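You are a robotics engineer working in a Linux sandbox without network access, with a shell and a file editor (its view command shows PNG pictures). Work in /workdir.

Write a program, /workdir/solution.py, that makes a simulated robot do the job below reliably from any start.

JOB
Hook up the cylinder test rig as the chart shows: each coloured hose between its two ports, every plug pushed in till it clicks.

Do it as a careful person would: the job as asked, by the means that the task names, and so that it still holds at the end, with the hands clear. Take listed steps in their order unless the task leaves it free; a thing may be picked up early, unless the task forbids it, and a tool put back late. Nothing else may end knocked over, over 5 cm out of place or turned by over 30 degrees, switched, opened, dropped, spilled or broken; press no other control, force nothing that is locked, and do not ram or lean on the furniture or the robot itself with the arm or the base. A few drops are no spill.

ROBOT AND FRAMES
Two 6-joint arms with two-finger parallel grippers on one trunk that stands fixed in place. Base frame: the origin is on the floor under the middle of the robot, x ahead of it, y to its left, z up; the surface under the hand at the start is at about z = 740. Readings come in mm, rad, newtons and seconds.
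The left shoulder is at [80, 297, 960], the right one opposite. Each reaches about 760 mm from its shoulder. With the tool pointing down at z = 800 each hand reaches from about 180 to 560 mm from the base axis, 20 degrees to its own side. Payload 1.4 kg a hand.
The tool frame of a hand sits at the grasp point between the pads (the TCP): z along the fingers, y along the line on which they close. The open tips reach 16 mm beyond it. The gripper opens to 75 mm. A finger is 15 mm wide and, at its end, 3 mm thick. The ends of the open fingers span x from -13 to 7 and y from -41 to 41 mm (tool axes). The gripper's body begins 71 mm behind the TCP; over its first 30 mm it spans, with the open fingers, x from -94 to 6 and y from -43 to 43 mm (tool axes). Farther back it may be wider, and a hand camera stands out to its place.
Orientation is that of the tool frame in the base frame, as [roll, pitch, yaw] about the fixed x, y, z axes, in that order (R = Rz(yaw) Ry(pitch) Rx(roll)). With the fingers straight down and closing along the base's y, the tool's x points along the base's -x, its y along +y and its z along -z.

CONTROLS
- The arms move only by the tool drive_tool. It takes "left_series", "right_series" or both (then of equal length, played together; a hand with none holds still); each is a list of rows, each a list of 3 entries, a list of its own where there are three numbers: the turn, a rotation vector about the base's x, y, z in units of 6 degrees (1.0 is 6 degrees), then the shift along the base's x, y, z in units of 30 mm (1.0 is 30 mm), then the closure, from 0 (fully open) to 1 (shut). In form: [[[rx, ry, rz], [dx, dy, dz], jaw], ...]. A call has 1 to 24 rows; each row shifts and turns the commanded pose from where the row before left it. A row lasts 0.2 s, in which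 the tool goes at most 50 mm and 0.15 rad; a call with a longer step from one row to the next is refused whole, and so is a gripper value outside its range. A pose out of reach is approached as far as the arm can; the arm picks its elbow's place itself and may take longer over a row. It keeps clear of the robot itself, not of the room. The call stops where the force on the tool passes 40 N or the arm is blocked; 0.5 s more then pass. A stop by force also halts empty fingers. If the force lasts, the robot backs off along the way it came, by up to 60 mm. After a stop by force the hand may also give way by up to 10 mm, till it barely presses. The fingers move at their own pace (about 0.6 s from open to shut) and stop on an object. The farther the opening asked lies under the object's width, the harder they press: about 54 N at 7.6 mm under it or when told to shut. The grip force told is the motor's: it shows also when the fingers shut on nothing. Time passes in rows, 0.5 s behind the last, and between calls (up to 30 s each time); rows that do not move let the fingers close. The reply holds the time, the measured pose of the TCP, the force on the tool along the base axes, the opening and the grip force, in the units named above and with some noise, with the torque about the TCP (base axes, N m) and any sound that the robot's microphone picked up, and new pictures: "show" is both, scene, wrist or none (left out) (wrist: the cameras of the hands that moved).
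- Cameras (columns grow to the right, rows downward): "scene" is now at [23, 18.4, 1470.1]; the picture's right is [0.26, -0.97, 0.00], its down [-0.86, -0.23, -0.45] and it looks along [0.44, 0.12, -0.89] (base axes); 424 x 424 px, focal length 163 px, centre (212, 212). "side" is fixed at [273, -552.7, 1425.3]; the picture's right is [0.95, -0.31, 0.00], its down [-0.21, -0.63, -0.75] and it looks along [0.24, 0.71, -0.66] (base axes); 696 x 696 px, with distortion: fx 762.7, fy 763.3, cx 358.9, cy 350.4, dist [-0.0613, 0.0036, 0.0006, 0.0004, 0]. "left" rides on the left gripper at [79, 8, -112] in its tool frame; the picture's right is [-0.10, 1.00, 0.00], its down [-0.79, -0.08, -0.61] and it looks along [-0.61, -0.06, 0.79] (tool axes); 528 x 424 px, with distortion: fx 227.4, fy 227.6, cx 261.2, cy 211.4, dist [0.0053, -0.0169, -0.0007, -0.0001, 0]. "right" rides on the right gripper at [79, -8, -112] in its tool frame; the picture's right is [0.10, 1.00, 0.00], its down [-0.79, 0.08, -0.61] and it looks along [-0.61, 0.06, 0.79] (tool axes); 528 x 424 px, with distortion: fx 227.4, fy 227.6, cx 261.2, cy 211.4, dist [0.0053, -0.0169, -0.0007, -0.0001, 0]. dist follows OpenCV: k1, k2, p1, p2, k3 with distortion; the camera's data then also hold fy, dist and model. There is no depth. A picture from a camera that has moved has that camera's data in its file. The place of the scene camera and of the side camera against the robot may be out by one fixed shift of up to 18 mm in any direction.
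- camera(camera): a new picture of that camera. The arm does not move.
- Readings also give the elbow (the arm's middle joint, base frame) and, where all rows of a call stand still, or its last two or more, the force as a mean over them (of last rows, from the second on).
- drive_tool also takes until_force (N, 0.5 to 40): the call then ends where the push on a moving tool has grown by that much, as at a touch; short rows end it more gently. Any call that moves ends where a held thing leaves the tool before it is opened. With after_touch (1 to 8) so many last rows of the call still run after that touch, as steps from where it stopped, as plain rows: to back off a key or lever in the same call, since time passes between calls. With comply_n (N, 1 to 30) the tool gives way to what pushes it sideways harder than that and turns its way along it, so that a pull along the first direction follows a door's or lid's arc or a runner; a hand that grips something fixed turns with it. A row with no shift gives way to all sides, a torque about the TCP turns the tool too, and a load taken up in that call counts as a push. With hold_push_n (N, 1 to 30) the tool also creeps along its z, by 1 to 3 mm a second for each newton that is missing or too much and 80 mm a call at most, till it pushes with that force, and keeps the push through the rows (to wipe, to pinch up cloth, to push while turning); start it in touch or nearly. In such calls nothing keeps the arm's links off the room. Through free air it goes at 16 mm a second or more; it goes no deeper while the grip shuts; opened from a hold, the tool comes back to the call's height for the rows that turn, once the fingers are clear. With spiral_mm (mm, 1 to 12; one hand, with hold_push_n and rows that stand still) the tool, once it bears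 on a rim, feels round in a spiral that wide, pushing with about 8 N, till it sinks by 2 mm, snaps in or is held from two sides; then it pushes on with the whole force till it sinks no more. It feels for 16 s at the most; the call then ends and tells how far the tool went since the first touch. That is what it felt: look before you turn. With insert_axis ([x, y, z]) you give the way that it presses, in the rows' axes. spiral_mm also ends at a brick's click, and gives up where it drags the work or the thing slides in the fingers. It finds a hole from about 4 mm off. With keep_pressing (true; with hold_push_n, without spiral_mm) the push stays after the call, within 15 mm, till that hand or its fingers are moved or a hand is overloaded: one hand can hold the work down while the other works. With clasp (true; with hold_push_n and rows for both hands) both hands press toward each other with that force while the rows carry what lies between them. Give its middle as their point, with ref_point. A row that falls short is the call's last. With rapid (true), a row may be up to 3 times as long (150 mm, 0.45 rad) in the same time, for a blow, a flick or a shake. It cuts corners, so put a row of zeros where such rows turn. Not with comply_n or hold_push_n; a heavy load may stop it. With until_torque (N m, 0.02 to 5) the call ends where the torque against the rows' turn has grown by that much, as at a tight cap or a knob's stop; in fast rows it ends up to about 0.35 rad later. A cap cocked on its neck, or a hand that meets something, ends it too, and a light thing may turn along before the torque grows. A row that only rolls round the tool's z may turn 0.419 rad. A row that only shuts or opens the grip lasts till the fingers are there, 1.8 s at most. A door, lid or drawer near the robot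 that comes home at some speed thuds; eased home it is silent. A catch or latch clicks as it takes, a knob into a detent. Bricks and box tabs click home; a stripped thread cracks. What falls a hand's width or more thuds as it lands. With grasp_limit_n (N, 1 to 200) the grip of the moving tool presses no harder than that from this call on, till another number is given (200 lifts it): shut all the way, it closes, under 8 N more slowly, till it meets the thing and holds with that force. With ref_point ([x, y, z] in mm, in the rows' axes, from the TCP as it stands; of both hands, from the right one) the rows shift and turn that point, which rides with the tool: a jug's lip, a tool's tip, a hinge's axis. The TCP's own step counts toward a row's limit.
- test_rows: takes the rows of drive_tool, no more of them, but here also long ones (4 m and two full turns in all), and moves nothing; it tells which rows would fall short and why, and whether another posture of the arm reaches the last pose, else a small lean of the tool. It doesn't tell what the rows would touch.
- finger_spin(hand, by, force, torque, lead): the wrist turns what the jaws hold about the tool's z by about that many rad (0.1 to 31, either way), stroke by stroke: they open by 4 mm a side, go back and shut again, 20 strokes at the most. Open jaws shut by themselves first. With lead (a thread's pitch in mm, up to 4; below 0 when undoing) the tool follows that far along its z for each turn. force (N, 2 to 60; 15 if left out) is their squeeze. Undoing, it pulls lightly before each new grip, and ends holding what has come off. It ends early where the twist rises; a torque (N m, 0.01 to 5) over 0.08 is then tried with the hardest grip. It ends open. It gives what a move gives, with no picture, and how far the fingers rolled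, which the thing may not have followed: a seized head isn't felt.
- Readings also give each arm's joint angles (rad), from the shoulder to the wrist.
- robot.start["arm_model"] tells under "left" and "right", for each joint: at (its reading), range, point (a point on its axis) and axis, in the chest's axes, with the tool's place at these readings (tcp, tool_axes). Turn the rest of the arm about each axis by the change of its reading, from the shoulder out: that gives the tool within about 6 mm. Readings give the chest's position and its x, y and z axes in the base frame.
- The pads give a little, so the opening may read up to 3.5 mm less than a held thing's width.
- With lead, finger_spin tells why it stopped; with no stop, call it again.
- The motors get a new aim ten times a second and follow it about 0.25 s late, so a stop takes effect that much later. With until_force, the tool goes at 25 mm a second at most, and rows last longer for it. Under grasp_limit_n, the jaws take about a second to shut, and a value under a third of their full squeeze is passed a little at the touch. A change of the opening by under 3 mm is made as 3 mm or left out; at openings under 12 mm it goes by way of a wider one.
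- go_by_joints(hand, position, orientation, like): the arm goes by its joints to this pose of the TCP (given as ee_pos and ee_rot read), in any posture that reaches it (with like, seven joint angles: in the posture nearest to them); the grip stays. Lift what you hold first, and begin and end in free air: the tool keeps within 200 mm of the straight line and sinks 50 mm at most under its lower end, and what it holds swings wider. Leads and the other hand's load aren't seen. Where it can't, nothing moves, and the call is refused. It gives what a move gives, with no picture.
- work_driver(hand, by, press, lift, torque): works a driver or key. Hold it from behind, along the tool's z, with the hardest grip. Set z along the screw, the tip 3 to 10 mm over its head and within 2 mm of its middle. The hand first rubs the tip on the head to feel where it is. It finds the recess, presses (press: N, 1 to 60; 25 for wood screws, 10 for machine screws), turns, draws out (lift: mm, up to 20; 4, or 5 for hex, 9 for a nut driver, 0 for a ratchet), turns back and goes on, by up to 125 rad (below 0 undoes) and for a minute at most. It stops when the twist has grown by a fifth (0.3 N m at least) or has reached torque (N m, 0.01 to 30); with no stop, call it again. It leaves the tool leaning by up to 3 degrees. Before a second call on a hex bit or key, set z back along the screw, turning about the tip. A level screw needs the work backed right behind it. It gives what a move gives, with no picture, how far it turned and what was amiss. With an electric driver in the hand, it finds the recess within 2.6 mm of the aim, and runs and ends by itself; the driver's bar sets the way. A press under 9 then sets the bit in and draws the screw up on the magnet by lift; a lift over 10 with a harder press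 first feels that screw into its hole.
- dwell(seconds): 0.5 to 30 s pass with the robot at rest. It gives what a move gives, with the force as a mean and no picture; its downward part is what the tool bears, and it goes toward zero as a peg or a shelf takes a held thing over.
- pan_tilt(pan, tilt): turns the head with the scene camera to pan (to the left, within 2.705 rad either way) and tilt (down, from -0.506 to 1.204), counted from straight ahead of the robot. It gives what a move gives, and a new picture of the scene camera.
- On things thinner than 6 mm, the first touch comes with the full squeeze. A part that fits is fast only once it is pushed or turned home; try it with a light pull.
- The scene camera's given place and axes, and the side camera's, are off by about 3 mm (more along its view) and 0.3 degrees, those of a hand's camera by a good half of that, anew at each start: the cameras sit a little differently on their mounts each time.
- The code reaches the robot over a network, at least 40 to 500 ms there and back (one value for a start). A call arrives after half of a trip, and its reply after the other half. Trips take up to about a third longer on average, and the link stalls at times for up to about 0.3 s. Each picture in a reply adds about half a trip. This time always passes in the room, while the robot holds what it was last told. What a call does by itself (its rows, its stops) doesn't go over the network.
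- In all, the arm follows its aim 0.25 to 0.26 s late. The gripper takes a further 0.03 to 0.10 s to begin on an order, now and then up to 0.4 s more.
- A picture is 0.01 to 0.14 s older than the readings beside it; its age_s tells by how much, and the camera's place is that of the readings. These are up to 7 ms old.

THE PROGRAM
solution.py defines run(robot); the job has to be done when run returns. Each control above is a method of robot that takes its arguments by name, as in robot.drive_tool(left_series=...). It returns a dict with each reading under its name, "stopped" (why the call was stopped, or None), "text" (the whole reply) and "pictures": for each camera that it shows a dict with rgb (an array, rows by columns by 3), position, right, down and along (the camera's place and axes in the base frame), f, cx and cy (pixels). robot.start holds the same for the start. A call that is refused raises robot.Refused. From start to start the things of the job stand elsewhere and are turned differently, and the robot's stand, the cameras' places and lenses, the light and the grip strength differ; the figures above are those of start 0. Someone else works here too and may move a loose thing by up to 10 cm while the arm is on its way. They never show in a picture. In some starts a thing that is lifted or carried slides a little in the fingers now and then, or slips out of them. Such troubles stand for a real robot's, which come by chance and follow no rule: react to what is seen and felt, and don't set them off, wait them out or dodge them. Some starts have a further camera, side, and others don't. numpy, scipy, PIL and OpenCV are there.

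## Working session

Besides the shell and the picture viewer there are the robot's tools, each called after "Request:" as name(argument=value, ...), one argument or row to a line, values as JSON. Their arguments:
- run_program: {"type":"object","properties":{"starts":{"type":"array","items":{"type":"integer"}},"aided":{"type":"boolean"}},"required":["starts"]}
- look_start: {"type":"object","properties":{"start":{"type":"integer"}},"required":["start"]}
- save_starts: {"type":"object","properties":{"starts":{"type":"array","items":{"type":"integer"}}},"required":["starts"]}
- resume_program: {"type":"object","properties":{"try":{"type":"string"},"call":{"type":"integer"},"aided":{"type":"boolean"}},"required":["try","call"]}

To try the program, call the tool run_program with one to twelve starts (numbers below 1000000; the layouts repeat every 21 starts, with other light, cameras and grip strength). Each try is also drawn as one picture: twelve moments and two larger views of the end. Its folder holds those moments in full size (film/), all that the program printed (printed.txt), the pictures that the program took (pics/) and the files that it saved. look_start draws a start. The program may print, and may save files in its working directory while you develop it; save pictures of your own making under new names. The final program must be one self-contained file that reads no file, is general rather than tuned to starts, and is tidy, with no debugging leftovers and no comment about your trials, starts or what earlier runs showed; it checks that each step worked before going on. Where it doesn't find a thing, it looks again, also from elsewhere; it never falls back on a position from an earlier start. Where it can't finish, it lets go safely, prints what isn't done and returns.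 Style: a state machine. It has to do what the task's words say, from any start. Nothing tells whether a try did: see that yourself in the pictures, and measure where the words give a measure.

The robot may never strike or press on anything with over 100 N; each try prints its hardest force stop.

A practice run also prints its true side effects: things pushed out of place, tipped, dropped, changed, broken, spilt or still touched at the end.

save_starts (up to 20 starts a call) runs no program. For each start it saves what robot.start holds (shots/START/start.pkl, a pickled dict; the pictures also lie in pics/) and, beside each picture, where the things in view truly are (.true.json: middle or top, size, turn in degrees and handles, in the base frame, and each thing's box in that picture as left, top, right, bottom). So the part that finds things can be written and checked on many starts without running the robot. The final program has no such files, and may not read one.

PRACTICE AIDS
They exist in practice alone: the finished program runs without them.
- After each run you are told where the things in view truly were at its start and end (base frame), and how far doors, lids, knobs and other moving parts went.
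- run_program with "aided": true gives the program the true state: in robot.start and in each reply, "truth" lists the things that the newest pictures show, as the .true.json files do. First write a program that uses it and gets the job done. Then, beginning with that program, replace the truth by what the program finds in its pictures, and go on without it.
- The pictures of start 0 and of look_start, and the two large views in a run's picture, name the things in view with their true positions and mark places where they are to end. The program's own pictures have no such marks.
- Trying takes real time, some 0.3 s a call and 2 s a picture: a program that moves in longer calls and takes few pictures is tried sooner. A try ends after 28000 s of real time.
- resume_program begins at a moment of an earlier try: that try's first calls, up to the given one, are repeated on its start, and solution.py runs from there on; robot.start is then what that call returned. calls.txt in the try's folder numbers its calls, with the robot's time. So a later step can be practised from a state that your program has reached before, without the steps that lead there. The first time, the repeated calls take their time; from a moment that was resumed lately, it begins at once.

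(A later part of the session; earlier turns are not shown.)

```bash
cd /workdir && ls runs/054_start680699 && cat runs/054_start680699/printed.txt | head -40; grep -niE "stop|force" runs/054_start680699/calls.txt | grep -vi until_force | head -20; grep -n -i -B2 -A10 "chart" solution.py | head -60
```

```text
calls.txt
film
film.png
pics
printed.txt
solution.py
Step "drag" failed: stopped in row 1 (right hand): the force on the tool passed its limit at 40 N (the readings are from after the stop); the commanded pose is now the measured one
595-@dataclass(eq=False)
596-class Hose:
597:    """One hose of the chart, and what is known of it."""
598-    colour: str
599-    ports: tuple                # in the order in which they are plugged
600-    side: int                   # of the arm that plugs it: 1 left, -1 right
601-    length: float               # between the middles of its sleeves
602-    slant: float                # from straight out of its first port: friction still holds its free end there
603-    sliding_slant: float        # the same while that end slides, as it does when the first plug is put in
604-    line: np.ndarray = None     # from its first plug to its second
605-    hidden: np.ndarray = None   # the points of its line on which something lies
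606-    plugs: list = None
607-    seated: int = 0
--
694-
695-
696:def chart():
697:    """The hoses as the chart shows them, in the order in which they are plugged."""
698-    return [Hose('green', ('1', 'B'), -1, 308, 47 * DEG, 34 * DEG),
699-            Hose('yellow', ('OUT', 'P'), 1, 308, 47 * DEG, 34 * DEG),
700-            Hose('blue', ('2', 'A'), -1, 438, 70 * DEG, 66 * DEG),
701-            Hose('red', ('AIR', 'IN'), 1, 308, 47 * DEG, 34 * DEG)]
702-
703-
704-# ---------------------------------------------------------------- the arms
705-
706-# Outlines in the tool frame: one finger (y counted outward from its pad) and the gripper's body.
707-FINGER = np.array([(7, 0, 13), (7, 3, 13), (-5, 0, 16), (-5, 3, 16), (-15, 0, 9), (-28, 0, -14), (-50, 0, -45),
--
1424-    def __init__(self, robot):
1425-        self.arms = {arm.side: arm for arm in (Arm(robot, 'left'), Arm(robot, 'right'))}
1426:        self.hoses, self.hose, self.grasp = chart(), None, None
1427-        self.mishaps = 0    # since the last step that worked
1428-        self.dragged = []   # the hoses, since the last plug went in
1429-        self.doubtful = []  # the hoses and ports whose plugs may have been tugged
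1430-        self.loose = set()  # those among them that were not seen home
1431-
1432-    def calibrate(self):
1433-        for side, arm in self.arms.items():
1434-            self.arms[-side].park()
1435-            for y, x, pitch in ((60, -150, 42), (0, -110, 45), (130, -130, 38), (-40, -90, 40)):
1436-                arm.travel(pose(x, side * y, TRAVEL_Z, 0, pitch))
```

View /workdir/start0/pics/000_side.png

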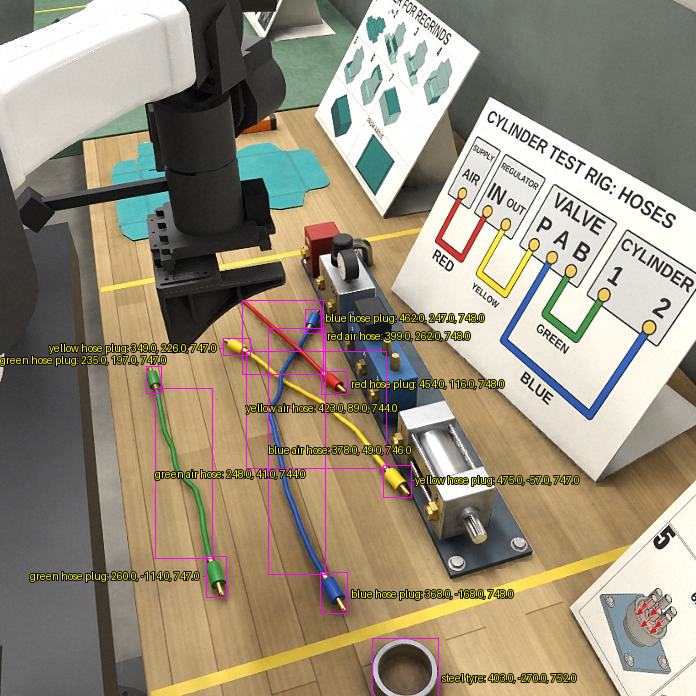

